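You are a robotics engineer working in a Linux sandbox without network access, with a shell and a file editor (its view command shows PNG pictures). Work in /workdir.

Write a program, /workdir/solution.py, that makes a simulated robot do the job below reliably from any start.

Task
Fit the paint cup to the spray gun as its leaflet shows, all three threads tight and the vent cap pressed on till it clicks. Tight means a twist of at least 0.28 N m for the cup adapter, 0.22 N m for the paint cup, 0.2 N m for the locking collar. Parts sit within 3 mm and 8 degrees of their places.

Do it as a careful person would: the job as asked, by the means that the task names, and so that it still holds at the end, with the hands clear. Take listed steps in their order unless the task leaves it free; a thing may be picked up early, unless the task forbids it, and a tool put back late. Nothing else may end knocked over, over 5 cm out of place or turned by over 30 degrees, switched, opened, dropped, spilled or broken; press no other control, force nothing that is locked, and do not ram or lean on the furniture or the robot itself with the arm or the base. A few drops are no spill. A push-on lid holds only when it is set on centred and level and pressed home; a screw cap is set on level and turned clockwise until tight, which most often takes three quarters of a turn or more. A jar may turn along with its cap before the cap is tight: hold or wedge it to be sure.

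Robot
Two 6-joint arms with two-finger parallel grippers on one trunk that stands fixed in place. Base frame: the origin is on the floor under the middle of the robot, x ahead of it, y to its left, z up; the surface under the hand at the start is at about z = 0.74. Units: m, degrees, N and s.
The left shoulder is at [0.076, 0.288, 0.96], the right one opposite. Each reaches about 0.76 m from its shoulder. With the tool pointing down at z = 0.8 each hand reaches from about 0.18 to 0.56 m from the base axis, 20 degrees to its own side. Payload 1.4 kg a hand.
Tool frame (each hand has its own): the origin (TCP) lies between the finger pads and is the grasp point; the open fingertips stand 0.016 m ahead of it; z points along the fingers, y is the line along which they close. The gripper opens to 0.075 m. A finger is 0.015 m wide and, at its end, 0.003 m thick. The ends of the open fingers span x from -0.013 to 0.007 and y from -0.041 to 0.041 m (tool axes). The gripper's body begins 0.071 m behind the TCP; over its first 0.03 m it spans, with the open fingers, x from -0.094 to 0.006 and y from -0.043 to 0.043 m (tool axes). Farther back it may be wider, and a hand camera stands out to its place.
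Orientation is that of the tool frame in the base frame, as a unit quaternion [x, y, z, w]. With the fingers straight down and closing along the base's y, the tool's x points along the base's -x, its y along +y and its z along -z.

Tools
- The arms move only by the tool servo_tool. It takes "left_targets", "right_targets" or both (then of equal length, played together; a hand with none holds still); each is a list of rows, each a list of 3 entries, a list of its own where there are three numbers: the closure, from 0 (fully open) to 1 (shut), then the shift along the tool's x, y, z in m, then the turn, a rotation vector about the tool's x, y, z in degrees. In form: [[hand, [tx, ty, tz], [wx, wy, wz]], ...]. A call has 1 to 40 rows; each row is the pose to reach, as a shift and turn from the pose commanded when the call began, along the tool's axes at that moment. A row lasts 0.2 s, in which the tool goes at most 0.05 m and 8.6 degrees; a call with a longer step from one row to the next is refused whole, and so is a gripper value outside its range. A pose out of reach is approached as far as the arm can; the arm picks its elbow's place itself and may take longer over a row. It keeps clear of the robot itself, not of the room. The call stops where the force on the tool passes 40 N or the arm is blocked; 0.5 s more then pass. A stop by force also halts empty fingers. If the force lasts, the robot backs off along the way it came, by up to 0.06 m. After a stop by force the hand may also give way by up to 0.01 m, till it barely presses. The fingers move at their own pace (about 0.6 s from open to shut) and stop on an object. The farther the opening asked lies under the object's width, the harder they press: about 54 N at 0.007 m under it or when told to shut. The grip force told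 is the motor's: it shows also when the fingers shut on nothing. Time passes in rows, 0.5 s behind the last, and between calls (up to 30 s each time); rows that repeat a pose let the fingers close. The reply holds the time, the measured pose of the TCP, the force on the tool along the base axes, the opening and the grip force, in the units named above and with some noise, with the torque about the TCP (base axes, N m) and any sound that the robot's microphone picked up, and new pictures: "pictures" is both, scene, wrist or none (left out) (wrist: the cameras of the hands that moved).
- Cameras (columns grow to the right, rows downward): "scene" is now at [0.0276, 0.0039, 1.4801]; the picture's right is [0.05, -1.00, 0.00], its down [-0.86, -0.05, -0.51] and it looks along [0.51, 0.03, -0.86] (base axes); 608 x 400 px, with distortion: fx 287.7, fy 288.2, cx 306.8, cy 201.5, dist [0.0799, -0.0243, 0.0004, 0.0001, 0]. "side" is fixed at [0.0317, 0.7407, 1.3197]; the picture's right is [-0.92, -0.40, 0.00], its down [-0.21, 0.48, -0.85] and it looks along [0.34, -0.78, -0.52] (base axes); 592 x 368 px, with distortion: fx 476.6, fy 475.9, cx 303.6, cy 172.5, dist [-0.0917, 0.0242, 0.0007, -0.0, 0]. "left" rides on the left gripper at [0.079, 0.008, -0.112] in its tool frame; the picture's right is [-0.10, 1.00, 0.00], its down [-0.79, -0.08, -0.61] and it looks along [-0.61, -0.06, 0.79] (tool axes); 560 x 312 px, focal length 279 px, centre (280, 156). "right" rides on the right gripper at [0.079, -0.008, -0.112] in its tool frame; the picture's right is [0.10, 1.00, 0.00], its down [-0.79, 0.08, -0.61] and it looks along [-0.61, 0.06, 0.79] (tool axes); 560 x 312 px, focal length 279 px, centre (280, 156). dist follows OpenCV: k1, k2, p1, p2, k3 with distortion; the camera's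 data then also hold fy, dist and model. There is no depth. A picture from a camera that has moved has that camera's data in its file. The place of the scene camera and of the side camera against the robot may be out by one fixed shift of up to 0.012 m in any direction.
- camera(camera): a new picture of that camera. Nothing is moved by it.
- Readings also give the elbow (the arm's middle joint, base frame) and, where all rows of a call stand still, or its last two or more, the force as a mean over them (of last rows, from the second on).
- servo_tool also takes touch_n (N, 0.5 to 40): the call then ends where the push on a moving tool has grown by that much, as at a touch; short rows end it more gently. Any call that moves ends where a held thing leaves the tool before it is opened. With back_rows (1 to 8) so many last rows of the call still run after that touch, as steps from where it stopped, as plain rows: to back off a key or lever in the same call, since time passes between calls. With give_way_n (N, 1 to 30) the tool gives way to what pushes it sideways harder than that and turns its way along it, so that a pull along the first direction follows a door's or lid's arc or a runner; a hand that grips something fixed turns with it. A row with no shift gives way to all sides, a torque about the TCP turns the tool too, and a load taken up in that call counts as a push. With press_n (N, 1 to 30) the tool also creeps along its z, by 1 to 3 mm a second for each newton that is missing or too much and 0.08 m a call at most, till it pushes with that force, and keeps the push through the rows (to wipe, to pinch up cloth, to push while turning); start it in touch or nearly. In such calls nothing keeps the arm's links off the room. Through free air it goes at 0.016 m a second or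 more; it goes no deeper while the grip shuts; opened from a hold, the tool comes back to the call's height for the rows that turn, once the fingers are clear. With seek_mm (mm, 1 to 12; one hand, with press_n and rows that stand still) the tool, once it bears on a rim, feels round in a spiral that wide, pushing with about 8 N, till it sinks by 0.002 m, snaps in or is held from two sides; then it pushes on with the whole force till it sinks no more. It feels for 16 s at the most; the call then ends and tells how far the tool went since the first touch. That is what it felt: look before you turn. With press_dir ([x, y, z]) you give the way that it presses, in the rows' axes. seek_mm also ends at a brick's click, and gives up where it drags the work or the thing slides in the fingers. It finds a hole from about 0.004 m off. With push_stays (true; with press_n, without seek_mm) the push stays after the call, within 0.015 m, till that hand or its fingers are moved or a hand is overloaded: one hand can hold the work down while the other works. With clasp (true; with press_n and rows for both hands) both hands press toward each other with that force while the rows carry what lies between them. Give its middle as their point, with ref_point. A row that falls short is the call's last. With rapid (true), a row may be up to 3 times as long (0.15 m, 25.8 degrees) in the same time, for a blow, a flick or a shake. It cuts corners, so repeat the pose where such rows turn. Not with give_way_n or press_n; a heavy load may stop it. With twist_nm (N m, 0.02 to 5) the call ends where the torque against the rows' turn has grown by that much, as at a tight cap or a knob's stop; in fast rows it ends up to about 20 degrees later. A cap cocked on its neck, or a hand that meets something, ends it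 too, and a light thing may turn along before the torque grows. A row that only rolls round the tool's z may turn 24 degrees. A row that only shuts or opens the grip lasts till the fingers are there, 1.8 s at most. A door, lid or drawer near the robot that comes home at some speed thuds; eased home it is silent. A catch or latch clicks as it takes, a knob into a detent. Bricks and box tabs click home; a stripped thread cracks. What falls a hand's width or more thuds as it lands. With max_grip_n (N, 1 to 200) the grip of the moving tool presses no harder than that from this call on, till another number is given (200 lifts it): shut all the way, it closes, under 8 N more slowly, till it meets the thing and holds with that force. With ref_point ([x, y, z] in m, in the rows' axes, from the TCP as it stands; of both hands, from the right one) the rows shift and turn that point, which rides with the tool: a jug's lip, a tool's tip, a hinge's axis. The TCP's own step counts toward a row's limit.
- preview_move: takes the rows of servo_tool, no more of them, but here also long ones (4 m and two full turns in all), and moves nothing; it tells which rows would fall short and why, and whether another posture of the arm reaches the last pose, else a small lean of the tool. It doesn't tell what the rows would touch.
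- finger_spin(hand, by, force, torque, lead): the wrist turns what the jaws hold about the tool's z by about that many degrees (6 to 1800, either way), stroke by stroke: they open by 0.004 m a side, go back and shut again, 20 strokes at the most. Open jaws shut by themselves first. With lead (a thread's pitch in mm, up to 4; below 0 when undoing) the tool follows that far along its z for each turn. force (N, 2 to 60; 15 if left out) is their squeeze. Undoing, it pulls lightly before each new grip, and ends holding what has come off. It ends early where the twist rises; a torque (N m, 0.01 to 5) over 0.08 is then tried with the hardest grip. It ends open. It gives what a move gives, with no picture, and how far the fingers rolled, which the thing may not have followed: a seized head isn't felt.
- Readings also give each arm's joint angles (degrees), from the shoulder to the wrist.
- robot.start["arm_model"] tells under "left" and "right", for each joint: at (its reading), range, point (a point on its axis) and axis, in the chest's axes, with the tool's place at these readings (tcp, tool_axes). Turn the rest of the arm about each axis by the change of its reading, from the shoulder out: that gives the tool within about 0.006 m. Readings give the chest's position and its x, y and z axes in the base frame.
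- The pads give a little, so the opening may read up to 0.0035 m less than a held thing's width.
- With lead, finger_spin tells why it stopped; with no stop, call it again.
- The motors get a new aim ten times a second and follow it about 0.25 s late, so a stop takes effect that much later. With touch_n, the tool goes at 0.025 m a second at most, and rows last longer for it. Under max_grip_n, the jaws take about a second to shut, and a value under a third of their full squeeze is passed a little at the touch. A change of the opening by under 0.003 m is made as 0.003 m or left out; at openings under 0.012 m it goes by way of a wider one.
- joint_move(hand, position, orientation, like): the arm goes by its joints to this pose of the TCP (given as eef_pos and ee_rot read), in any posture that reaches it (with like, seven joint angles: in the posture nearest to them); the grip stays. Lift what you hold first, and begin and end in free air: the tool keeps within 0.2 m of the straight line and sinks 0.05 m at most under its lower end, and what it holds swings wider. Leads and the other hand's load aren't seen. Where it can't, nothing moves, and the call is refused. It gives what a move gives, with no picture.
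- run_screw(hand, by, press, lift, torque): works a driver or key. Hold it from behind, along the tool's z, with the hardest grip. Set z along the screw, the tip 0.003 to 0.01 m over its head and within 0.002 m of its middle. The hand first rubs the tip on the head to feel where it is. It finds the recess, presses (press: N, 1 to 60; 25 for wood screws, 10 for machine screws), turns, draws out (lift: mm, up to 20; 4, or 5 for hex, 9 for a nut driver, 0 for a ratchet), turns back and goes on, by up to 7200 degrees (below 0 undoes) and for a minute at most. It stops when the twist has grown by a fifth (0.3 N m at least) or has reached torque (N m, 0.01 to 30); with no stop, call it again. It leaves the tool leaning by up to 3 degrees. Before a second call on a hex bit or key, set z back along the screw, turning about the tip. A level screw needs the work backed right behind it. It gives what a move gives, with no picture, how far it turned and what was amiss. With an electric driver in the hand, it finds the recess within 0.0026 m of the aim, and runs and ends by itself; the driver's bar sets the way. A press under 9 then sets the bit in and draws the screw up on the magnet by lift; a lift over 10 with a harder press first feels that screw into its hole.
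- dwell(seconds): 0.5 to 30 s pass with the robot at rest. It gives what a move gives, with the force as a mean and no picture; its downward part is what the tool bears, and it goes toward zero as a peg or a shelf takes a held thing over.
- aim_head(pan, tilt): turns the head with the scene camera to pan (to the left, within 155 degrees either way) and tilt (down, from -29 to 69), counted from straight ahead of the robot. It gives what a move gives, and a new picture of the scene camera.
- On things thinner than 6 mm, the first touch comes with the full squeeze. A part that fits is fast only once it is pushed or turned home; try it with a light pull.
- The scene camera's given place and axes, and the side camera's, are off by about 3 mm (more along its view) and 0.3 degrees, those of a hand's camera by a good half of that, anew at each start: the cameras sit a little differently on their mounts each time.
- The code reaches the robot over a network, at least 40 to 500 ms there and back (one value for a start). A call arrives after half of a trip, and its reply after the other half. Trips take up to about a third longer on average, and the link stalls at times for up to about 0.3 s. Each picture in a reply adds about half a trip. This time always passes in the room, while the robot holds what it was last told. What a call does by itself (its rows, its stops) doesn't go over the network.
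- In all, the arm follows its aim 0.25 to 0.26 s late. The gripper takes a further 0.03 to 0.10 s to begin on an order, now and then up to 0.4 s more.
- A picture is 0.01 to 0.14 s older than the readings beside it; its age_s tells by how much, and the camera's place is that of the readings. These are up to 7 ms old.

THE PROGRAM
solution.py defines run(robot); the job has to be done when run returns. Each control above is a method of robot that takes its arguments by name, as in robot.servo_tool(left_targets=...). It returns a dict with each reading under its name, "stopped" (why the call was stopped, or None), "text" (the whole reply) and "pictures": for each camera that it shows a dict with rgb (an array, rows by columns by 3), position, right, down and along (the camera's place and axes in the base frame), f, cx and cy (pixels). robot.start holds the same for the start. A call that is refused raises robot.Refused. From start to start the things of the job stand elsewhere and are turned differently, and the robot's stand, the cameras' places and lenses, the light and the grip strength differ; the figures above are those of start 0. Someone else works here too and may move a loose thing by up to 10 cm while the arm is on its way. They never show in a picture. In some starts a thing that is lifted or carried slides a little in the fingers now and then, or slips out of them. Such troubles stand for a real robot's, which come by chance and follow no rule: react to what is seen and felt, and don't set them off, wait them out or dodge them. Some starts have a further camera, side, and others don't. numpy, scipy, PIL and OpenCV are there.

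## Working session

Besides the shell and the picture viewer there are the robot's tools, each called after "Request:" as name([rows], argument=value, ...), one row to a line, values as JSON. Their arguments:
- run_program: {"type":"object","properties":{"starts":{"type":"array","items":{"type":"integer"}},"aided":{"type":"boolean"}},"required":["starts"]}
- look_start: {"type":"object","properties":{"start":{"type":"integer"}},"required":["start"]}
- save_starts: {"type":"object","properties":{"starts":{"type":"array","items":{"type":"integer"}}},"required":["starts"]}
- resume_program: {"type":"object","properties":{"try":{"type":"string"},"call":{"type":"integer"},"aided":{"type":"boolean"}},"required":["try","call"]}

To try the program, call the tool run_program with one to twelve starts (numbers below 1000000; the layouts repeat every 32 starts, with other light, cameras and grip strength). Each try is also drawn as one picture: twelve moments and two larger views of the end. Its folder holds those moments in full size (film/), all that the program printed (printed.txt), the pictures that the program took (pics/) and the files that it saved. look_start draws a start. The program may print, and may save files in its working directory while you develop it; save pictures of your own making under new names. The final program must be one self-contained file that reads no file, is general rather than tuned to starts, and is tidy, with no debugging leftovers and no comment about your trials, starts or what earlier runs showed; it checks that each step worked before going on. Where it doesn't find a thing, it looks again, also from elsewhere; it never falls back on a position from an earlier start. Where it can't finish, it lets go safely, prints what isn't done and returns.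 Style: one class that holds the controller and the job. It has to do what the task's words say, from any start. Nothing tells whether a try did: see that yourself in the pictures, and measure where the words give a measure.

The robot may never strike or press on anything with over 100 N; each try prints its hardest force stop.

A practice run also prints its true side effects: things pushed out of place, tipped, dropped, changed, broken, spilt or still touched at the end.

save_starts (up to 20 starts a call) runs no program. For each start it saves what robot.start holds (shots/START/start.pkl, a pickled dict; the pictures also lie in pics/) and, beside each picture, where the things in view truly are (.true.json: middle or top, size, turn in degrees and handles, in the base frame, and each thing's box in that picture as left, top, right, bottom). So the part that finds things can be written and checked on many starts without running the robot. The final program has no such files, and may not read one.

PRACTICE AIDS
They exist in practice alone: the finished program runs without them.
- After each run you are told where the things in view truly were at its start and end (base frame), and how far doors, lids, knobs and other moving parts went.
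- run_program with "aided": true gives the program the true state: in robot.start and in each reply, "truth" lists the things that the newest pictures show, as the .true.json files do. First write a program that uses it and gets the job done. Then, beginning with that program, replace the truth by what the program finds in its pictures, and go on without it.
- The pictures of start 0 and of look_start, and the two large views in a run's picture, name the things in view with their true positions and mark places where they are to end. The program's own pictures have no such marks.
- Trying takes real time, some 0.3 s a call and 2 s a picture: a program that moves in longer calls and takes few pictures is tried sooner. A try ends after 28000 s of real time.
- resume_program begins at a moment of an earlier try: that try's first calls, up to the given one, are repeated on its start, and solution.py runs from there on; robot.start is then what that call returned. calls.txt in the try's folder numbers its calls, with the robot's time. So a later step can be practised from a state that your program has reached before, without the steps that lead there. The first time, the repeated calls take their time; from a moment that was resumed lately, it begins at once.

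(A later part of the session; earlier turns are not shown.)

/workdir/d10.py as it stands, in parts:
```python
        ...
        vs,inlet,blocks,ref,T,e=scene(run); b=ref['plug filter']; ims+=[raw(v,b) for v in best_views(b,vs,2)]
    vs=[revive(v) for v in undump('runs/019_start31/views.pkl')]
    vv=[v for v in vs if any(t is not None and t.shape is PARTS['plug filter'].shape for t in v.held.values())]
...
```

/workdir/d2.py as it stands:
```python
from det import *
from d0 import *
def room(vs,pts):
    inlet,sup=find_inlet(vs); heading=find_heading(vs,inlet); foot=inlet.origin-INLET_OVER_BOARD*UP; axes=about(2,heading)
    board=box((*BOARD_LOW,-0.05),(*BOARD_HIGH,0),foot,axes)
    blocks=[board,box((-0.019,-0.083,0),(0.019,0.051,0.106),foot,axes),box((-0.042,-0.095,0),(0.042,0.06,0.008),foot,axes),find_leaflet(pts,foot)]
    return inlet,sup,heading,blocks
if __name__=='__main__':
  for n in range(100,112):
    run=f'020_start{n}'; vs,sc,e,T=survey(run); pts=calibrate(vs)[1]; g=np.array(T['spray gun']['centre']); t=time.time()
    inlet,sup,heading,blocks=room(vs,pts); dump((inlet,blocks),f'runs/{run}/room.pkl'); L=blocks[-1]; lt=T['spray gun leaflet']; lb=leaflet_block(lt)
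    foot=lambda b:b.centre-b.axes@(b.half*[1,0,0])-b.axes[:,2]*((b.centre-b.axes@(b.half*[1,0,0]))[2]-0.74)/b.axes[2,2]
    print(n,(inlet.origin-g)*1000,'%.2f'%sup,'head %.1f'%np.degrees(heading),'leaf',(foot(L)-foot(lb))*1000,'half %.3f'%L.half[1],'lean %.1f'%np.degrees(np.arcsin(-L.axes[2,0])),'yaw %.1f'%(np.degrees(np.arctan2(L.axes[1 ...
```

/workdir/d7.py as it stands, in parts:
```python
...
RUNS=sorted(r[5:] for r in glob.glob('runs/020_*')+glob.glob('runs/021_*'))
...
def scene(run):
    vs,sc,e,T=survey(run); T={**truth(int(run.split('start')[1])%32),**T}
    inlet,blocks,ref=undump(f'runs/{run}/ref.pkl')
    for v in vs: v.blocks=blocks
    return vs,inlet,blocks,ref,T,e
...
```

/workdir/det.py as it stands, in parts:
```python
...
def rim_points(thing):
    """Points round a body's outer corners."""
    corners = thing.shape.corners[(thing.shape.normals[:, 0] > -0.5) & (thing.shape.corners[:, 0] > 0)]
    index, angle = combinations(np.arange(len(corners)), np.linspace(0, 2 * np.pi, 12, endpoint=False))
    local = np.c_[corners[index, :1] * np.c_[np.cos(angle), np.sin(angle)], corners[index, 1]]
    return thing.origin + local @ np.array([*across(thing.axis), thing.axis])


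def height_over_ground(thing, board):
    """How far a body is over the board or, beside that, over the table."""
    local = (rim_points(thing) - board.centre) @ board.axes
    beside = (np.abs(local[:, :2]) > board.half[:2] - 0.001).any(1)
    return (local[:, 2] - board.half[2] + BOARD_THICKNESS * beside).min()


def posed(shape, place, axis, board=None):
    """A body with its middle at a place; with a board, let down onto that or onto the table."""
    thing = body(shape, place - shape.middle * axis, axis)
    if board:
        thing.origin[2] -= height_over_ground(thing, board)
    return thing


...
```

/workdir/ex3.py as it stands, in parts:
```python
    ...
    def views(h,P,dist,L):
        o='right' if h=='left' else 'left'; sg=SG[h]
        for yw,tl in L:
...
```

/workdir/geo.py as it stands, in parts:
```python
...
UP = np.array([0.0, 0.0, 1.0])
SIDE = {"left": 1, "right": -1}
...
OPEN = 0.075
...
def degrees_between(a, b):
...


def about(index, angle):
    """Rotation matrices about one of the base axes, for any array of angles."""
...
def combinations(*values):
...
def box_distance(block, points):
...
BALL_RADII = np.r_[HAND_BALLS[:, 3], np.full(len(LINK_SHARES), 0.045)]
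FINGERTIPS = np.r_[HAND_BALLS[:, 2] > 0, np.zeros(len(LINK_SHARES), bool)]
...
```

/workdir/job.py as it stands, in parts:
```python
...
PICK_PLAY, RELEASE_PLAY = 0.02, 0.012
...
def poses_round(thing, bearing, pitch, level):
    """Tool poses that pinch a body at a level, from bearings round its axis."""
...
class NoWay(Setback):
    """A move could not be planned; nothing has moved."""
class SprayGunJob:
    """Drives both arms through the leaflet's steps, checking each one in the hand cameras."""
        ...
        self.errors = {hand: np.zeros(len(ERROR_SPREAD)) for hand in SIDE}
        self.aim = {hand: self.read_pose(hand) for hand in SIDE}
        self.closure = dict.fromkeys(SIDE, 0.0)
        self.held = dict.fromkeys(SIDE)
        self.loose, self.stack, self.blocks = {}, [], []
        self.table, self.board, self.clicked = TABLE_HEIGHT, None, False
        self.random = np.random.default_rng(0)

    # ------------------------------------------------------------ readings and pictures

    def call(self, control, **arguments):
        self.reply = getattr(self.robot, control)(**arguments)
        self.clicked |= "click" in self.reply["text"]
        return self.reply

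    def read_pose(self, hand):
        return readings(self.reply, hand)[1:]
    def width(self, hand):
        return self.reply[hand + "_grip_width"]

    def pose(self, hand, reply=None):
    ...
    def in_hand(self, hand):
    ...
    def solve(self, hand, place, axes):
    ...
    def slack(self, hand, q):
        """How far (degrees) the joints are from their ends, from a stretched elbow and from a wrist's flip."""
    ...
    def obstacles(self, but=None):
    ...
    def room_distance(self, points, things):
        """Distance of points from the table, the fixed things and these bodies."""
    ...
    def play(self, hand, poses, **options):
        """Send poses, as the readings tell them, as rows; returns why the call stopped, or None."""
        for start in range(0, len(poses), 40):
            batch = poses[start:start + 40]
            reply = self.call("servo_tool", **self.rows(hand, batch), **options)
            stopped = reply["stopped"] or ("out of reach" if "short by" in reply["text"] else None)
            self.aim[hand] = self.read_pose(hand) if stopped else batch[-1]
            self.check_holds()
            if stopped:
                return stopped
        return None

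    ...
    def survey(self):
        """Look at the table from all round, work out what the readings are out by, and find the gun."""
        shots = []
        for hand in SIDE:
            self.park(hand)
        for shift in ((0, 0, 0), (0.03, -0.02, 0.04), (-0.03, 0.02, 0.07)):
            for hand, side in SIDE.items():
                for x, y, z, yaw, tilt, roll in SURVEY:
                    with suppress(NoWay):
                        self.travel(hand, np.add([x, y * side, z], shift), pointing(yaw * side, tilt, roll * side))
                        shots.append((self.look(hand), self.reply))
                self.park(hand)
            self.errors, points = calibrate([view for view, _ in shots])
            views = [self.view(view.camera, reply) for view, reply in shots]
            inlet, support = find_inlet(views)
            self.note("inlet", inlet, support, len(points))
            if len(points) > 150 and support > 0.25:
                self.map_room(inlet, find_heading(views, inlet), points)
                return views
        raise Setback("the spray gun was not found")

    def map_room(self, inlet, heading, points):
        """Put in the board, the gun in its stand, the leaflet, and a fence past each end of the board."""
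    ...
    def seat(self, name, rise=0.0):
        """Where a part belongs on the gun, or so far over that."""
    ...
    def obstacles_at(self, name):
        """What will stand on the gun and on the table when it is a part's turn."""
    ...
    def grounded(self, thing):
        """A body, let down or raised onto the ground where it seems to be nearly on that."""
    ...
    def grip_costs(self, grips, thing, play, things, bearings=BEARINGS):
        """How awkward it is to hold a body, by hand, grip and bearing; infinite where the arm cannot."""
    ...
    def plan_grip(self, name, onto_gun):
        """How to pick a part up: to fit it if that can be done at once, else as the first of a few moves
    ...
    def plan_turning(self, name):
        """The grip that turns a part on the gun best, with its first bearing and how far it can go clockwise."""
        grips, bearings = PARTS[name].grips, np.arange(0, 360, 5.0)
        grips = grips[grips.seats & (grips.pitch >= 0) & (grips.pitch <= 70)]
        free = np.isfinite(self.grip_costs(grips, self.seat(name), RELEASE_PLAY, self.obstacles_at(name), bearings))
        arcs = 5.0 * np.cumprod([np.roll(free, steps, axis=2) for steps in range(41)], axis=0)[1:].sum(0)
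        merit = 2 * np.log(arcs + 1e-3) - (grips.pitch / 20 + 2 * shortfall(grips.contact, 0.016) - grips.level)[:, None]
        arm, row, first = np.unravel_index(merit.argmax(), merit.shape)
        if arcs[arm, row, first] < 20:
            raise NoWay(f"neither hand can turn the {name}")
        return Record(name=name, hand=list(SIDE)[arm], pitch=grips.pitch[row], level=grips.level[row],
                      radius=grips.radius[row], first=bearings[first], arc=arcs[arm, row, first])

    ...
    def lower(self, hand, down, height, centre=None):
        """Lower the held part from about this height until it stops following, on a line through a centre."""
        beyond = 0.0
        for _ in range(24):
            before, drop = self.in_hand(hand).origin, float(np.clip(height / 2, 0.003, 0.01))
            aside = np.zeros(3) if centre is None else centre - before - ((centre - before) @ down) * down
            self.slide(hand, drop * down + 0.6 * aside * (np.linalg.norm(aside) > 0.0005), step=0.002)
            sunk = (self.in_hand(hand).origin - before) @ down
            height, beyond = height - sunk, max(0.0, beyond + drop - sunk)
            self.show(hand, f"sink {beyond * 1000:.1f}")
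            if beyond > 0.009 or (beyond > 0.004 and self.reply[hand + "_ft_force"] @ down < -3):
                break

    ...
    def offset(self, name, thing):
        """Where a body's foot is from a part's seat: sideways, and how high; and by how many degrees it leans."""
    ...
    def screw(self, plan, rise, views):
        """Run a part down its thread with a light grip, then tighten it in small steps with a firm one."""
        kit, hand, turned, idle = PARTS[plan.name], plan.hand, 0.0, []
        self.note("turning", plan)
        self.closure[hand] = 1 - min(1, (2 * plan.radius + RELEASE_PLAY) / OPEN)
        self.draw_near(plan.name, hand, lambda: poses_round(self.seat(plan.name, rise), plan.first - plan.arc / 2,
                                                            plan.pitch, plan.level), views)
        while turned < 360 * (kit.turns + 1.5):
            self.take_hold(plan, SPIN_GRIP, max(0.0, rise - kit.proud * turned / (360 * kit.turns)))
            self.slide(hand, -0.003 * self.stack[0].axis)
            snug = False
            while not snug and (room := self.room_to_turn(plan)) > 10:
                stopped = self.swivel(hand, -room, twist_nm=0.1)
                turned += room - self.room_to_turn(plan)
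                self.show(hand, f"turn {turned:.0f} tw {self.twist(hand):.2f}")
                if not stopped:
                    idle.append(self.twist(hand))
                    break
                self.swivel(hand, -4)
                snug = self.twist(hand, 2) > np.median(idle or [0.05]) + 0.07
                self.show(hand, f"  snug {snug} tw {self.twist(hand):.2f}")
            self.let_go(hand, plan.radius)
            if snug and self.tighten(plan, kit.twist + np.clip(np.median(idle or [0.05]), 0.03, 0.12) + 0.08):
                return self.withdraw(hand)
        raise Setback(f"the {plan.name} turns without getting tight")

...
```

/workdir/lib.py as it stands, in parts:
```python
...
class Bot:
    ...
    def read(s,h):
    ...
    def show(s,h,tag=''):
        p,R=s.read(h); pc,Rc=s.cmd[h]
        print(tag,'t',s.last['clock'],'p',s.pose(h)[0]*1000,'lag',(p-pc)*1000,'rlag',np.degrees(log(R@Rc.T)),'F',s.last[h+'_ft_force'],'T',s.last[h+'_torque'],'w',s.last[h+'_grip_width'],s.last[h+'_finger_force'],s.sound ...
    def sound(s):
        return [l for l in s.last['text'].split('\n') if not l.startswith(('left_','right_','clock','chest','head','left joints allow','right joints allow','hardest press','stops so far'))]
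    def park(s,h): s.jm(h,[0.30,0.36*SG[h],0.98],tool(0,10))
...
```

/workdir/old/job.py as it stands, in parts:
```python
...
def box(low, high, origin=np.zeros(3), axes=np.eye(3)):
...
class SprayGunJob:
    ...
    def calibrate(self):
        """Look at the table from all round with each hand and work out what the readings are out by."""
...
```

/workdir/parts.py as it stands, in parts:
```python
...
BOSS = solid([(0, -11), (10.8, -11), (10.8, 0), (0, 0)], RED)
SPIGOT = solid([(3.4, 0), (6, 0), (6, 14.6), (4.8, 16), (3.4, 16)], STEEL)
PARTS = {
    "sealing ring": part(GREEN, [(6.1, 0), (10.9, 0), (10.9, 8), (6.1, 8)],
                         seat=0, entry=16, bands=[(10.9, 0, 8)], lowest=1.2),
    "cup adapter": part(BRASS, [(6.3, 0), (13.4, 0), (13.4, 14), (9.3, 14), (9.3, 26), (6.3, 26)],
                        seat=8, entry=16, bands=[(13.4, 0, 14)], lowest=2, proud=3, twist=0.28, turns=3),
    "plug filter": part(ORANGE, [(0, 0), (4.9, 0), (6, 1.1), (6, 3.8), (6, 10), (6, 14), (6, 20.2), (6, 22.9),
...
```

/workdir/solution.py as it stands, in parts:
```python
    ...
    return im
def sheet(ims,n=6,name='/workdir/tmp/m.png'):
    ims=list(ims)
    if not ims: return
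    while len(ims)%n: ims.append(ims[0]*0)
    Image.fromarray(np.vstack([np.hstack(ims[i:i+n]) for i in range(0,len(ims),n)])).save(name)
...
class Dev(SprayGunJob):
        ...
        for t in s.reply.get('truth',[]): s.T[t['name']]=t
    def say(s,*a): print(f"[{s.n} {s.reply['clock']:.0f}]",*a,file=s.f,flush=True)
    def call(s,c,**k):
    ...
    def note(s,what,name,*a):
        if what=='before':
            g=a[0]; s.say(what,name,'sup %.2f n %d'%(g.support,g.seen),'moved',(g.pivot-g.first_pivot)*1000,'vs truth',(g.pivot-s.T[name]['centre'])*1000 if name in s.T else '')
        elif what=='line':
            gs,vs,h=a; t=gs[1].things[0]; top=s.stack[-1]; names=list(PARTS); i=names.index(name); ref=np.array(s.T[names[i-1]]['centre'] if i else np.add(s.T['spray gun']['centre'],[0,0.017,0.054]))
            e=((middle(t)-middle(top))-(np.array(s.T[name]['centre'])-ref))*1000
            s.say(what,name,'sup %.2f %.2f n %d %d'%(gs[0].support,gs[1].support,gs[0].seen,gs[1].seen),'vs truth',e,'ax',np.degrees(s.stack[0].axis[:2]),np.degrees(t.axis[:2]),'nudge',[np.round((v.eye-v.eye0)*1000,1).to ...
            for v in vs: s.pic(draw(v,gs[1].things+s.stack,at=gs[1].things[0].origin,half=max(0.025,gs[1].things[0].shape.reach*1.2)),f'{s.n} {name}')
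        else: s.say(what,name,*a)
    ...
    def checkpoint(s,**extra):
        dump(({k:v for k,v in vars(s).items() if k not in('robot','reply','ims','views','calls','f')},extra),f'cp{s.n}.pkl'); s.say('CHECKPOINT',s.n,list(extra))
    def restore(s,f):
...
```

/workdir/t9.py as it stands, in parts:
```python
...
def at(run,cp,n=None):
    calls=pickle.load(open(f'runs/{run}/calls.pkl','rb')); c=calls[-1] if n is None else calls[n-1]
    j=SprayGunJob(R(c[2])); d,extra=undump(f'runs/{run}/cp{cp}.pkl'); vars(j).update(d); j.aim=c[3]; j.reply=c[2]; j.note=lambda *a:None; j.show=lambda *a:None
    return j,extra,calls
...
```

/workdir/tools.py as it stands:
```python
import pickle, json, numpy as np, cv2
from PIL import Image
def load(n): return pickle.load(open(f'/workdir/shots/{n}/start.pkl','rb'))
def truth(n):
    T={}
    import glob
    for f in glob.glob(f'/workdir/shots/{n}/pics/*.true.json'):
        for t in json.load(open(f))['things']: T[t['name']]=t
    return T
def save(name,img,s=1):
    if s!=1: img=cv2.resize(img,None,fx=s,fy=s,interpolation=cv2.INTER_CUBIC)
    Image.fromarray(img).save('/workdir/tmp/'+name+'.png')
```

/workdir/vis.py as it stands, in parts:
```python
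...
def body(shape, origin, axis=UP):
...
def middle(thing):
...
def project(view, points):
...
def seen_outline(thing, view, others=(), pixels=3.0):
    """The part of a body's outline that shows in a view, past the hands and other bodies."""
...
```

```bash
cd /workdir && df -h . | tail -1; du -sh runs; ls runs/019_start31 runs/019_start31/pics | head -40; python3 - <<'E'
s=open('job.py').read()
s=s.replace('''        if arcs[arm, row, first] < 20:
            raise NoWay(f"neither hand can turn the {name}")
''','')
s=s.replace('''        self.note("turning", plan)
''','''        self.note("turning", plan)
        if plan.arc < 20:
            raise NoWay(f"neither hand can turn the {plan.name}")
''')
s=s.replace('''        while turned < 360 * (kit.turns + 1.5):
''','''        for _ in range(4 + int(360 * (kit.turns + 1) / plan.arc)):
''')
open('job.py','w').write(s)
E
cat > devj.py <<'E'
from job import *
import pickle, os, json, copy, time, traceback
from PIL import Image
np.set_printoptions(precision=1,suppress=True,linewidth=200)
def truth_body(name,t,axis=UP):
    sh=PARTS[name].shape; return body(sh,np.array(t['centre'])-sh.middle*np.array(axis),axis)
def leaflet_block(t):
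    x,y,z=t['centre']; ax=about(2,np.radians(t['yaw']+90)); foot=np.array([x,y,0.74])-ax@[0.0965,0,0]
    return box((0,-0.21,0),(0.05,0.21,0.3),foot,ax@about(1,np.radians(27)))
def draw(view,things,nudge=0,size=240,others=(),half=None,at=None):
    t=things[0]; at=middle(t) if at is None else at; c=project(view,at+nudge); half=(half or t.shape.reach*1.15)*view.focal/max(0.05,(at-view.eye)@view.axes[:,2])*(1+0.25*np.linalg.norm((c-view.centre)/view.focal)); s=size/2/half
    M=np.array([[-s,0,size/2+s*c[0]],[0,-s,size/2+s*c[1]]]) if view.camera in SIDE else np.array([[s,0,size/2-s*c[0]],[0,s,size/2-s*c[1]]])
    im=cv2.warpAffine(view.rgb,M,(size,size),flags=cv2.INTER_CUBIC); im=(255*(im/255.)**0.7).astype(np.uint8)
    for t in things:
        e=seen_outline(t,view,[o for o in list(things)+list(others) if o is not t]); uv=(project(view,t.origin+e.points+nudge))@M[:,:2].T+M[:,2]
        for p,r in zip(uv,e.rim): cv2.circle(im,(int(round(p[0]*8)),int(round(p[1]*8))),5,(255,0,255) if r else (0,255,255),-1,8,3)
    return im
def sheet(ims,n=6,name='/workdir/tmp/m.png'):
    ims=list(ims)
    if not ims: return
    while len(ims)%n: ims.append(ims[0]*0)
    Image.fromarray(np.vstack([np.hstack(ims[i:i+n]) for i in range(0,len(ims),n)])).save(name)
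SHAPES={'boss':BOSS,'spigot':SPIGOT,**{k:v.shape for k,v in PARTS.items()}}
class P(pickle.Pickler):
    def persistent_id(s,o):
        if isinstance(o,Record):
            for k,v in SHAPES.items():
                if o is v: return k
class U(pickle.Unpickler):
    def persistent_load(s,k): return SHAPES[k]
def dump(o,f):
    with open(f,'wb') as g: P(g).dump(o)
def undump(f):
    with open(f,'rb') as g: return U(g).load()
def revive(v):
    if isinstance(v.rgb,bytes): v.rgb=cv2.imdecode(np.frombuffer(v.rgb,np.uint8),1)
    v.image=cv2.GaussianBlur(v.rgb.astype(np.float32),(0,0),0.6); v.maps={}; return v
def short(k): return k.split()[-1]
NOISE=('left_','right_','clock','chest','head','left joints allow','right joints allow','hardest press','stops so far')
class Dev(SprayGunJob):
    def __init__(s,robot):
        super().__init__(robot); s.T={}; s.n=0; s.ims=[]; s.views=[]; s.calls=[]; s.f=open('log.txt','w'); s.truth(); s.name=None; s.t0=time.time()
    def truth(s):
        for t in s.reply.get('truth',[]): s.T[t['name']]={**t,'n':s.n}
    def say(s,*a): print(f"[{s.n} {s.reply['clock']:.0f}]",*a,file=s.f,flush=True)
    def call(s,c,**k):
        r=super().call(c,**k); s.n+=1; s.truth(); s.calls.append((c,k,{a:b for a,b in r.items() if a not in('pictures','truth')},dict(s.aim)))
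        t=[l for l in r['text'].split('\n') if l.strip() and not l.startswith(NOISE)]
        if t: s.say('   >',' | '.join(t)[:400])
        return r
    def preview(s,rows):
        t=super().preview(rows); s.n+=1; s.calls.append(('preview',rows,dict(s.calls[-1][2] if s.calls else {}),dict(s.aim)))
        if 'short by' in t: s.say('   PREVIEW',' | '.join(l for l in t.split('\n') if l.strip() and not l.startswith(NOISE))[:300])
        return t
    def view(s,c,p):
        v=super().view(c,p); v.eye0=v.eye; v.n=s.n; w=copy.copy(v); w.stack=[copy.copy(t) for t in s.stack]; w.held={h:t and s.in_hand(h) for h,t in s.held.items()}; del w.image,w.maps; w.T=dict(s.T); w.name=s.name
        w.rgb=cv2.imencode('.png',v.rgb)[1].tobytes(); w.loose={k:body(t.shape,t.origin,t.axis) for k,t in s.loose.items()}; s.views.append(w); return v
    def pic(s,im,text):
        cv2.putText(im,text,(2,12),0,0.42,(255,255,0)); s.ims.append(im)
    def off(s,name,t):
        if name not in s.T or 'spray gun' not in s.T: return ''
        return f"vs truth {((middle(t)-s.stack[0].origin)-(np.array(s.T[name]['centre'])-s.T['spray gun']['centre']-[0,0.017,0.046]))*1000} tilt {s.T[name]['tilt']} age {s.n-s.T[name]['n']}"
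    def note(s,what,*a):
        if what=='inlet': s.say(what,a[0].origin*1000,'sup %.2f'%a[1],a[2],{h:np.degrees(e[:6]) for h,e in s.errors.items()})
        elif what=='spot':
            name,t,vs,near=a
            if t is None: return s.say('spot',short(name),'NONE',len(vs))
            s.say('close' if near else 'spot',short(name),'%.2f'%t.score,(middle(t)-s.stack[0].origin)*1000,'tilt %.0f'%degrees_between(t.axis,UP),s.off(name,t))
            if near:
                for v in vs: s.pic(draw(v,[t],size=200,half=t.shape.reach*1.4),f'{s.n} close {t.score:.2f}')
        elif what=='gone':
            if a[1]<0.4: s.say(what,short(a[0]),'%.2f'%a[1])
        elif what=='later':
            if a[2]<60: s.say(what,short(a[0]),'%.1f'%a[1],a[2])
        elif what=='plan':
            name,h,w,c,ax,g=a; s.say(what,short(name),h,'pitch %d level %.1f contact %.1f cost %.1f'%(w.pitch,w.level*1000,w.contact*1000,c),'z',ax[:,2]*100,'' if g is None else f'GOAL {(middle(g)-s.stack[0].origin)*1000} {g.axis*100}')
        elif what=='sight':
            sc,g,vs=a; s.say(what,'%.2f sup %.2f'%(sc,g.support),'moved',(g.pivot-g.first_pivot)*1000,'own',(g.pivot-vs[0].eye)*1000); s.pic(draw(vs[0],g.things[::-1],size=200,half=g.things[-1].shape.reach*1.4),f'{s.n} sight {sc:.2f}')
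        elif what=='grip':
            h,tr=a; i=int(np.argmax([t[0] for t in tr])); d=(middle(tr[i][1])-middle(s.in_hand(h)))*1000; s.gripnote=f"own {tr[i][0]:.2f} {(0,-8,8,-16,16,-24,24)[i]} {np.linalg.norm(d):.1f}"
        elif what=='line':
            name,gs,vs,h=a; t=gs[1].things[0]; side,ht,lean=s.offset(name,t)
            s.say(what,short(name),s.gripnote,'sup %.2f %.2f'%(gs[0].support,gs[1].support),'at',(side+ht*UP)*1000,'lean %.1f'%lean,'gun',np.degrees(s.stack[0].axis[:2]),s.off(name,t))
            for v in vs: s.pic(draw(v,gs[1].things+s.stack,size=200,at=gs[1].things[0].origin,half=max(0.025,gs[1].things[0].shape.reach*1.2)),f'{s.n} {short(name)}')
        elif what=='inspect':
            name,gs,vs,sc=a; t=gs[1].things[0]; side,ht,lean=s.offset(name,t)
            s.say(what,short(name),'%.2f sup %.2f %.2f'%(sc,gs[0].support,gs[1].support),'at',(side+ht*UP)*1000,'lean %.1f'%lean,'gun',np.degrees(s.stack[0].axis[:2]),s.off(name,t))
            for v in vs: s.pic(draw(v,[t]+s.stack,size=200,half=max(0.025,t.shape.reach*1.3)),f'{s.n} insp {sc:.2f}')
        elif what=='turning': p=a[0]; s.say(what,p.hand,'pitch',p.pitch,'level %.1f'%(p.level*1000),'arc',p.arc)
        else: s.say(what,*a)
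    def show(s,h,tag=''):
        p,R=s.read_pose(h); r=s.reply; x=''
        if s.held[h]: x=(s.in_hand(h).origin-s.seat(s.held[h].name).origin)*1000
        s.say(tag,'part',x,'tcp',s.pose(h)[0]*1000,'lag',(p-s.aim[h][0])*1000,'F',r[h+'_ft_force'],'T',r[h+'_torque'],'w',r[h+'_grip_width'],r[h+'_finger_force'])
    def fit_part(s,name):
        s.name=name; s.checkpoint(); s.say('====',name,'real %.0f'%(time.time()-s.t0)); return super().fit_part(name)
    def checkpoint(s,**extra):
        dump(({k:v for k,v in vars(s).items() if k not in('robot','reply','ims','views','calls','f','t0')},extra),f'cp{s.n}.pkl')
    def restore(s,f):
        d,extra=undump(f); vars(s).update(d); return extra
    def close(s):
        dump(s.views,'views.pkl'); pickle.dump(s.calls,open('calls.pkl','wb'))
        for i in range(0,len(s.ims),35): sheet(s.ims[i:i+35],7,f'sheet{i//35}.png')
    def go(s,f=None):
        try: (f or s.run)()
        except BaseException: s.say('CRASH',traceback.format_exc()); raise
        finally: s.say('END real %.0f'%(time.time()-s.t0)); s.close()
E
cat > full.py <<'E'
from devj import *
def run(robot):
    Dev(robot).go()
E
cat > t11.py <<'E'
from d7 import *
from tools import load
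class R:
    def __init__(s): s.start=load(0)
def offline(run):
    vs,inlet,blocks,ref,T,e=scene(run); j=SprayGunJob(R()); j.errors=e; j.note=lambda *a:None
    pts=undump(f'runs/{run}/points.pkl') if os.path.exists(f'runs/{run}/points.pkl') else calibrate(vs)[1]
    j.map_room(inlet,0.0,pts); j.loose=dict(ref)
    for k,t in j.loose.items():
        if T[k]['tilt']==0: j.loose[k]=posed(t.shape,middle(t),UP,j.board)
    return j
if __name__=='__main__':
  for run in RUNS[int(sys.argv[1])::2]:
    j=offline(run); out=[]; t0=time.time()
    late=[]
    for k,kit in PARTS.items():
        c=j.grip_costs(kit.grips,j.grounded(j.loose[k]),PICK_PLAY,j.obstacles_at(k))
        if np.isfinite(c).sum()<40: late.append(f'{short(k)}:{np.isfinite(c).sum()}')
    for k in PARTS:
        s=short(k)[:3]
        try:
            for _ in range(4):
                N=[]; j.note=lambda *a:N.append(a); g=j.plan_grip(k,True); s+=f" {g.hand[0]}{g.way.pitch[0]}c{N[0][4]:.0f}"
                if g.goal is None: break
                j.loose[k]=g.goal; s+='>U' if g.goal.axis[2]>0.5 else '>L'
        except NoWay as e: s+=' NOWAY'
        if PARTS[k].twist: p=j.plan_turning(k); s+=f' [{p.hand[0]}{p.pitch}/{p.arc:.0f}]'
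        del j.loose[k]; j.stack.append(j.seat(k)); out.append(s)
    print(run[9:],int(run[9:])%32,late,'|'.join(out),'%.0fs'%(time.time()-t0),flush=True)
E
export OMP_NUM_THREADS=1; timeout 550 python3 t11.py 0 > tmp/a0 2>&1 & timeout 550 python3 t11.py 1 > tmp/a1 2>&1; wait; sort tmp/a0 tmp/a1
```

```text
/dev/vda        252G  3.5G   78G   5% /
1.8G	runs
runs/019_start31:
calls.pkl
calls.txt
cp111.pkl
cp125.pkl
cp248.pkl
cp260.pkl
cp277.pkl
cp281.pkl
cp293.pkl
cp310.pkl
cp392.pkl
cp405.pkl
cp419.pkl
cp423.pkl
cp434.pkl
cp450.pkl
cp454.pkl
cp466.pkl
cp482.pkl
cp486.pkl
cp499.pkl
cp519.pkl
cp56.pkl
cp635.pkl
cp649.pkl
cp70.pkl
cp93.pkl
cp97.pkl
film
film.png
log.txt
pics
printed.txt
sheet0.png
sheet1.png
solution.py
views.pkl

runs/019_start31/pics:
100 4 [] rin l20c2|ada l45c1 [l10/160]|fil l15c2|cup r20c0 [l20/130]|lin l30c2|str r50c2|lid r50c2|col r35c1 [l25/115]|cap r45c2 17s
101 5 ['cup:0'] rin l35c3|ada l15c1 [l10/170]|fil l15c1|cup NOWAY [l20/130]|lin l30c2|str r55c2|lid r50c2|col l35c1 [l25/120]|cap l30c2 23s
102 6 [] rin l-5c2|ada l0c1 [l0/200]|fil l10c1|cup l15c0 [l5/200]|lin l25c2|str l-45c3|lid r50c2|col l25c1 [l15/135]|cap r25c2 19s
103 7 [] rin l0c2|ada l-5c1 [l0/200]|fil l0c1|cup l105c8>L l50c1 [l0/200]|lin l15c2|str r20c2|lid l50c2|col l15c1 [l5/200]|cap r-130c13>L r70c2 48s
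104 8 [] rin l0c2|ada l0c1 [l5/200]|fil l10c1|cup l15c0 [l5/200]|lin r55c2|str r20c2|lid r50c2|col l50c1 [l15/130]|cap l30c2 17s
105 9 ['filter:0'] rin l-5c2|ada l-5c1 [l5/200]|fil NOWAY|cup r15c0 [l10/155]|lin r25c2|str r-40c2|lid r50c2|col r25c1 [l20/135]|cap r45c2 27s
106 10 ['collar:24'] rin l0c2|ada l0c1 [l0/200]|fil l0c1|cup l10c0 [l0/200]|lin l20c2|str l20c2|lid l50c2|col l-35c3 [l10/160]|cap l45c2 18s
107 11 [] rin l20c2|ada l20c1 [l25/125]|fil l25c2|cup r30c1 [l30/110]|lin r60c3|str r35c2|lid r50c2|col r40c1 [l35/110]|cap r45c2 14s
108 12 ['liner:0'] rin l35c3|ada l55c2 [l30/115]|fil l30c2|cup l35c1 [l30/95]|lin NOWAY|str r50c2|lid l50c2|col l45c1 [l35/95]|cap r50c2 23s
109 13 [] rin l0c2|ada l-5c1 [l0/200]|fil l15c1|cup l15c0 [l5/200]|lin l25c2|str l20c2|lid l20c2|col l25c1 [l15/130]|cap l25c2 16s
110 14 [] rin l50c2|ada l55c2 [r5/200]|fil r15c1|cup l25c0 [r10/140]|lin r25c2|str r20c2|lid r50c2|col r25c1 [r20/130]|cap r25c2 15s
111 15 ['ring:3', 'cap:19'] rin r50c4|ada l15c1 [l15/145]|fil l20c2|cup l20c0 [l20/115]|lin l30c2|str r50c2|lid l50c2|col l35c1 [l30/120]|cap l-30c4 13s
128 0 [] rin l-35c3|ada l20c1 [r15/155]|fil r20c2|cup l25c0 [r20/125]|lin l50c2|str l50c2|lid r50c2|col r35c1 [r25/115]|cap r55c2 15s
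130 2 [] rin l20c2|ada l15c1 [l15/140]|fil l20c2|cup r120c8>L r65c1 [l25/130]|lin l50c2|str r50c2|lid r50c2|col l35c1 [l30/120]|cap r45c2 26s
131 3 ['ring:28'] rin l-45c4|ada l-5c1 [l5/200]|fil l15c1|cup l15c0 [r10/140]|lin r-35c3|str r20c2|lid l50c2|col r25c1 [r20/125]|cap r25c2 17s
146 18 ['cap:0'] rin r20c3|ada l25c1 [l25/120]|fil l25c2|cup r30c1 [l35/125]|lin r50c2|str r50c2|lid l50c3|col r40c1 [l40/120]|cap NOWAY 27s
149 21 ['strainer:0'] rin l40c3|ada l45c1 [l40/110]|fil l50c2|cup r50c1 [l40/95]|lin r50c2|str NOWAY|lid r50c2|col r50c1 [l45/95]|cap r85c4 21s
151 23 [] rin r45c3|ada l15c1 [l5/200]|fil l30c2|cup l20c0 [l20/145]|lin l30c2|str r50c2|lid l50c2|col l30c1 [l20/115]|cap r-130c13>L r70c2 31s
154 26 [] rin l-5c2|ada l0c1 [l0/200]|fil l0c1|cup l55c1 [l5/200]|lin l25c2|str l15c2|lid l50c2|col l30c1 [l5/185]|cap NOWAY 29s
155 27 ['cup:35'] rin l0c2|ada l0c1 [l0/200]|fil l10c1|cup r100c9>L r60c1 [l5/200]|lin l20c2|str l20c2|lid l50c2|col l30c1 [l15/135]|cap l25c2 26s
156 28 ['strainer:33'] rin l-40c3|ada l20c1 [l25/130]|fil l25c2|cup r130c8>L r55c1 [l30/115]|lin l50c2|str r50c3|lid l50c2|col r45c1 [l40/125]|cap r45c2 23s
157 29 ['lid:8'] rin r35c3|ada r25c1 [l30/125]|fil r30c2|cup l125c8>L l50c1 [l35/115]|lin r50c2|str r50c2|lid r40c4|col r40c1 [l35/100]|cap r50c2 24s
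```

```bash
cd /workdir && cat > t12.py <<'E'
from t11 import *
def why(j,k,things,thing=None):
    grips=PARTS[k].grips; thing=thing or j.grounded(j.loose[k]); row,bearing=combinations(np.arange(len(grips)),np.arange(0,360,5.))
    places,axes=poses_round(thing,bearing,grips.pitch[row],grips.level[row]); lean=np.degrees(np.arcsin(np.abs(axes[:,2,1])))
    for hand in SIDE:
        q=j.solve(hand,places,axes); sl=j.slack(hand,q); i=np.flatnonzero((sl>0)&(axes[:,2,2]<0)&(lean<70))
        if not len(i): print('   ',hand,'unreachable'); continue
        for play in (0.02,0.008):
            balls=j.balls(hand,q[i],np.minimum(2*grips.radius[row[i]]+play,OPEN)); gaps=j.room_distance(balls,things)-BALL_RADII
            tips,rest=gaps[:,FINGERTIPS].min(1),gaps[:,~FINGERTIPS].min(1); m=np.minimum(tips+0.0035,rest); b=m.argmax(); w=gaps[b].argmin()
            print('   ',hand,play,len(i),'ok',((tips>0.0005)&(rest>0.004)).sum(),'best tips %.1f rest %.1f'%(tips[b]*1000,rest[b]*1000),'pitch',grips.pitch[row[i[b]]],'contact %.1f'%(grips.contact[row[i[b]]]*1000),'lean %.0f slack %.0f'%(lean[i[b]],sl[i[b]]),'z',axes[i[b]][:,2]*100,'ball',w,(balls[b,w]-j.stack[0].origin)*1000)
if __name__=='__main__':
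  for run,k in (('020_start101','paint cup'),('020_start105','plug filter'),('020_start108','cup liner'),('021_start146','vent cap'),('021_start149','paint strainer'),('021_start154','vent cap'),('020_start111','sealing ring'),('021_start157','cup lid')):
    j=offline(run); t=j.loose[k]; print(run,k,(middle(t)-j.stack[0].origin)*1000,t.axis*100,'gun',j.stack[0].origin*1000,'h %.1f'%(height_over_ground(t,j.board)*1000),'leaflet %.1f'%(box_distance(j.blocks[3],rim_points(t)).min()*1000))
    why(j,k,j.obstacles(but=k))
E
OMP_NUM_THREADS=1 python3 t12.py
```

```text
020_start101 paint cup [149.7 -35.5 -99.3] [94.1 -0.2 33.7] gun [494.3 102.3 859.3] h -3.4 leaflet 0.4
    left 0.02 2801 ok 0 best tips -1.9 rest -0.2 pitch 105 contact 7.0 lean 28 slack 16 z [ 52.5 -48.4 -70.1] ball 1 [ 192.5   -4.8 -103.1]
    left 0.008 2801 ok 0 best tips -0.9 rest -0.0 pitch 105 contact 7.0 lean 33 slack 17 z [ 50.9 -55.5 -65.8] ball 1 [ 192.2  -11.7 -102.3]
    right 0.02 1347 ok 0 best tips -3.7 rest -1.3 pitch 110 contact 15.0 lean 46 slack 1 z [ 52.7  71.9 -45.3] ball 6 [ 163.7  -55.1 -125.1]
    right 0.008 1347 ok 0 best tips -0.6 rest 1.8 pitch 110 contact 15.0 lean 50 slack 1 z [ 50.6  76.9 -39.1] ball 6 [ 162.6  -48.8 -122. ]
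020_start105 plug filter [ 125.3  120.7 -118.3] [92.2 38.8  1.5] gun [394.1   3.8 859.7] h -1.4 leaflet -0.7
    left 0.02 5506 ok 0 best tips -2.9 rest 0.8 pitch 110 contact 15.0 lean 5 slack 56 z [ 36.3   5.7 -93. ] ball 7 [ 113.9  134.3 -124.3]
    left 0.008 5506 ok 0 best tips -2.3 rest 2.5 pitch 110 contact 15.0 lean 5 slack 56 z [ 36.3   5.7 -93. ] ball 7 [ 116.2  128.8 -123.7]
    right 0.02 5241 ok 0 best tips -4.7 rest -0.2 pitch 125 contact 17.0 lean 10 slack 2 z [ 59.7   9.1 -79.7] ball 7 [ 119.2  135.7 -126.1]
    right 0.008 5241 ok 0 best tips -3.6 rest 0.5 pitch 125 contact 17.0 lean 10 slack 2 z [ 59.7   9.1 -79.7] ball 7 [ 121.4  130.3 -125. ]
020_start108 cup liner [ 84.9 -26.  -91.5] [  0.   0. 100.] gun [544.9  53.4 858.2] h 0.0 leaflet 65.9
    left 0.02 2940 ok 10 best tips 39.1 rest 8.2 pitch 35 contact 5.0 lean 0 slack 9 z [ 57.4   0.  -81.9] ball 104 [ 39.2 -75.    3.5]
    left 0.008 2940 ok 10 best tips 39.1 rest 8.2 pitch 35 contact 5.0 lean 0 slack 9 z [ 57.4   0.  -81.9] ball 104 [ 39.2 -75.    3.5]
    right 0.02 2571 ok 0 best tips 40.7 rest 1.8 pitch 40 contact 4.0 lean 0 slack 7 z [ 64.3   0.  -76.6] ball 108 [33.2 23.   0.9]
    right 0.008 2571 ok 0 best tips 40.7 rest 1.8 pitch 40 contact 4.0 lean 0 slack 7 z [ 64.3   0.  -76.6] ball 108 [33.2 23.   0.9]
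021_start146 vent cap [  63.1  -39.2 -107. ] [  0.   0. 100.] gun [493.    3.5 861.1] h 0.0 leaflet 74.9
    left 0.02 4767 ok 0 best tips -13.5 rest -10.3 pitch 30 contact 8.5 lean 0 slack 16 z [ 50.    0.  -86.6] ball 6 [  61.5  -60.7 -125.9]
    left 0.008 4767 ok 0 best tips -13.5 rest -10.3 pitch 30 contact 8.5 lean 0 slack 16 z [ 50.    0.  -86.6] ball 6 [  61.5  -54.7 -125.9]
    right 0.02 8171 ok 15 best tips 7.0 rest 8.8 pitch 15 contact 4.0 lean 0 slack 3 z [ 25.9   0.  -96.6] ball 6 [  60.   -60.7 -105.4]
    right 0.008 8171 ok 15 best tips 7.0 rest 8.8 pitch 15 contact 4.0 lean 0 slack 3 z [ 25.9   0.  -96.6] ball 6 [  60.   -54.7 -105.4]
021_start149 paint strainer [  64.9  -43.3 -105.5] [  0.   0. 100.] gun [546.3   3.3 856.6] h 0.0 leaflet 77.6
    left 0.02 2250 ok 0 best tips -5.8 rest -22.7 pitch 40 contact 4.5 lean 0 slack 10 z [ 64.   -5.6 -76.6] ball 105 [ 11.3 -63.2 -45.6]
    left 0.008 2250 ok 0 best tips -5.8 rest -22.7 pitch 40 contact 4.5 lean 0 slack 10 z [ 64.   -5.6 -76.6] ball 105 [ 11.3 -63.2 -45.6]
    right 0.02 2882 ok 0 best tips -4.4 rest -14.8 pitch 35 contact 7.0 lean 0 slack 17 z [ 57.4   0.  -81.9] ball 108 [ 19.2   5.7 -40. ]
    right 0.008 2882 ok 0 best tips 4.4 rest -11.8 pitch 60 contact 5.0 lean 0 slack 5 z [  7.5  86.3 -50. ] ball 113 [  51.6 -195.1 -101.8]
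021_start154 vent cap [-188.   -70.  -111.5] [   0.1    1.3 -100. ] gun [395.1  54.  861.1] h 4.4 leaflet 319.3
    left 0.02 20546 ok 4606 best tips 10.1 rest 18.3 pitch -135 contact 4.0 lean 0 slack 27 z [ -6.1 -69.5 -71.6] ball 6 [-209.4  -68.2 -111.3]
    left 0.008 20546 ok 4636 best tips 10.1 rest 22.2 pitch -135 contact 4.0 lean 0 slack 27 z [ -6.1 -69.5 -71.6] ball 6 [-203.4  -68.8 -111.3]
    right 0.02 21005 ok 4611 best tips 10.1 rest 19.8 pitch -135 contact 4.0 lean 0 slack 17 z [  6.3  71.3 -69.8] ball 7 [-209.4  -68.1 -111.3]
    right 0.008 21005 ok 4652 best tips 10.1 rest 21.8 pitch -135 contact 4.0 lean 0 slack 17 z [  6.3  71.3 -69.8] ball 7 [-203.4  -68.6 -111.3]
020_start111 sealing ring [  80.6  -83.9 -110. ] [  0.   0. 100.] gun [495.2 102.3 859.5] h 0.0 leaflet 77.2
    left 0.02 3873 ok 0 best tips 2.2 rest 0.6 pitch 30 contact 4.5 lean 0 slack 18 z [ 49.8   4.4 -86.6] ball 111 [-19.5 -92.6 -12. ]
    left 0.008 3873 ok 0 best tips 2.2 rest 0.6 pitch 30 contact 4.5 lean 0 slack 18 z [ 49.8   4.4 -86.6] ball 111 [-19.5 -92.6 -12. ]
    right 0.02 3256 ok 8 best tips 2.7 rest 5.2 pitch -35 contact 4.0 lean 0 slack 2 z [  5.   57.1 -81.9] ball 0 [  58.1  -83.8 -109.7]
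    right 0.008 3256 ok 8 best tips 2.7 rest 5.2 pitch -35 contact 4.0 lean 0 slack 2 z [  5.   57.1 -81.9] ball 0 [  64.   -84.3 -109.7]
021_start157 cup lid [ 95.3 -31.7 -99.5] [  0.   0. 100.] gun [493.2   4.  857.8] h 0.0 leaflet 51.5
    left 0.02 2720 ok 10 best tips 12.9 rest 7.1 pitch 50 contact 8.5 lean 0 slack 6 z [  6.7 -76.3 -64.3] ball 104 [ 41.1  26.2 -37. ]
    left 0.008 2720 ok 10 best tips 12.9 rest 7.1 pitch 50 contact 8.5 lean 0 slack 6 z [  6.7 -76.3 -64.3] ball 104 [ 41.1  26.2 -37. ]
    right 0.02 3641 ok 36 best tips 13.0 rest 8.1 pitch -30 contact 5.5 lean 0 slack 4 z [  4.4  49.8 -86.6] ball 99 [ 41.  -90.  -32.1]
    right 0.008 3641 ok 36 best tips 13.0 rest 8.1 pitch -30 contact 5.5 lean 0 slack 4 z [  4.4  49.8 -86.6] ball 99 [ 41.  -90.  -32.1]
```

```bash
cd /workdir && ls && wc -l *.py && cat b.sh
```

```text
__pycache__
b.sh
ba.py
build.sh
c1.py
cal.py
d0.py
d1.py
d10.py
d11.py
d12.py
d13.py
d2.py
d3.py
d4.py
d5.py
d6.py
d7.py
d8.py
d9.py
det.py
dev.py
devj.py
dv.py
ex1.py
ex10.py
ex2.py
ex3.py
ex4.py
ex5.py
ex6.py
ex7.py
ex8.py
ex9.py
fd.py
fitk.py
full.py
geo.py
job.py
k1.py
kin.py
lg.sh
lib.py
m1.py
m2.py
m3.py
m4.py
m5.py
old
parts.py
pics
prof.py
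runs
shots
slf.py
sm.sh
solution.py
start0
t1.py
t10.py
t11.py
t12.py
t2.py
t3.py
t4.py
t5.py
t6.py
t7.py
t8.py
t9.py
tcal.py
tmp
tools.py
vis.py
    76 ba.py
    32 c1.py
    61 cal.py
    15 d0.py
    14 d1.py
    15 d10.py
     8 d11.py
    13 d12.py
     9 d13.py
    13 d2.py
    15 d3.py
    19 d4.py
    12 d5.py
    11 d6.py
    29 d7.py
    15 d8.py
     7 d9.py
   190 det.py
    32 dev.py
   107 devj.py
    25 dv.py
    16 ex1.py
     7 ex10.py
    23 ex2.py
    47 ex3.py
    29 ex4.py
    17 ex5.py
    33 ex6.py
    36 ex7.py
    17 ex8.py
    20 ex9.py
    64 fd.py
    42 fitk.py
     3 full.py
   166 geo.py
   937 job.py
    12 k1.py
    34 kin.py
   108 lib.py
     8 m1.py
    19 m2.py
    19 m3.py
    11 m4.py
     7 m5.py
    68 parts.py
    12 prof.py
   113 slf.py
  1562 solution.py
    23 t1.py
    16 t10.py
    29 t11.py
    15 t12.py
    26 t2.py
     8 t3.py
    18 t4.py
    16 t5.py
    18 t6.py
    21 t7.py
    10 t8.py
    17 t9.py
    22 tcal.py
    12 tools.py
   352 vis.py
  4751 total
#!/bin/bash
cd /workdir; ./build.sh geo.py vis.py slf.py parts.py $( [ -f det.py ] && echo det.py ) job.py devj.py "$@"
```

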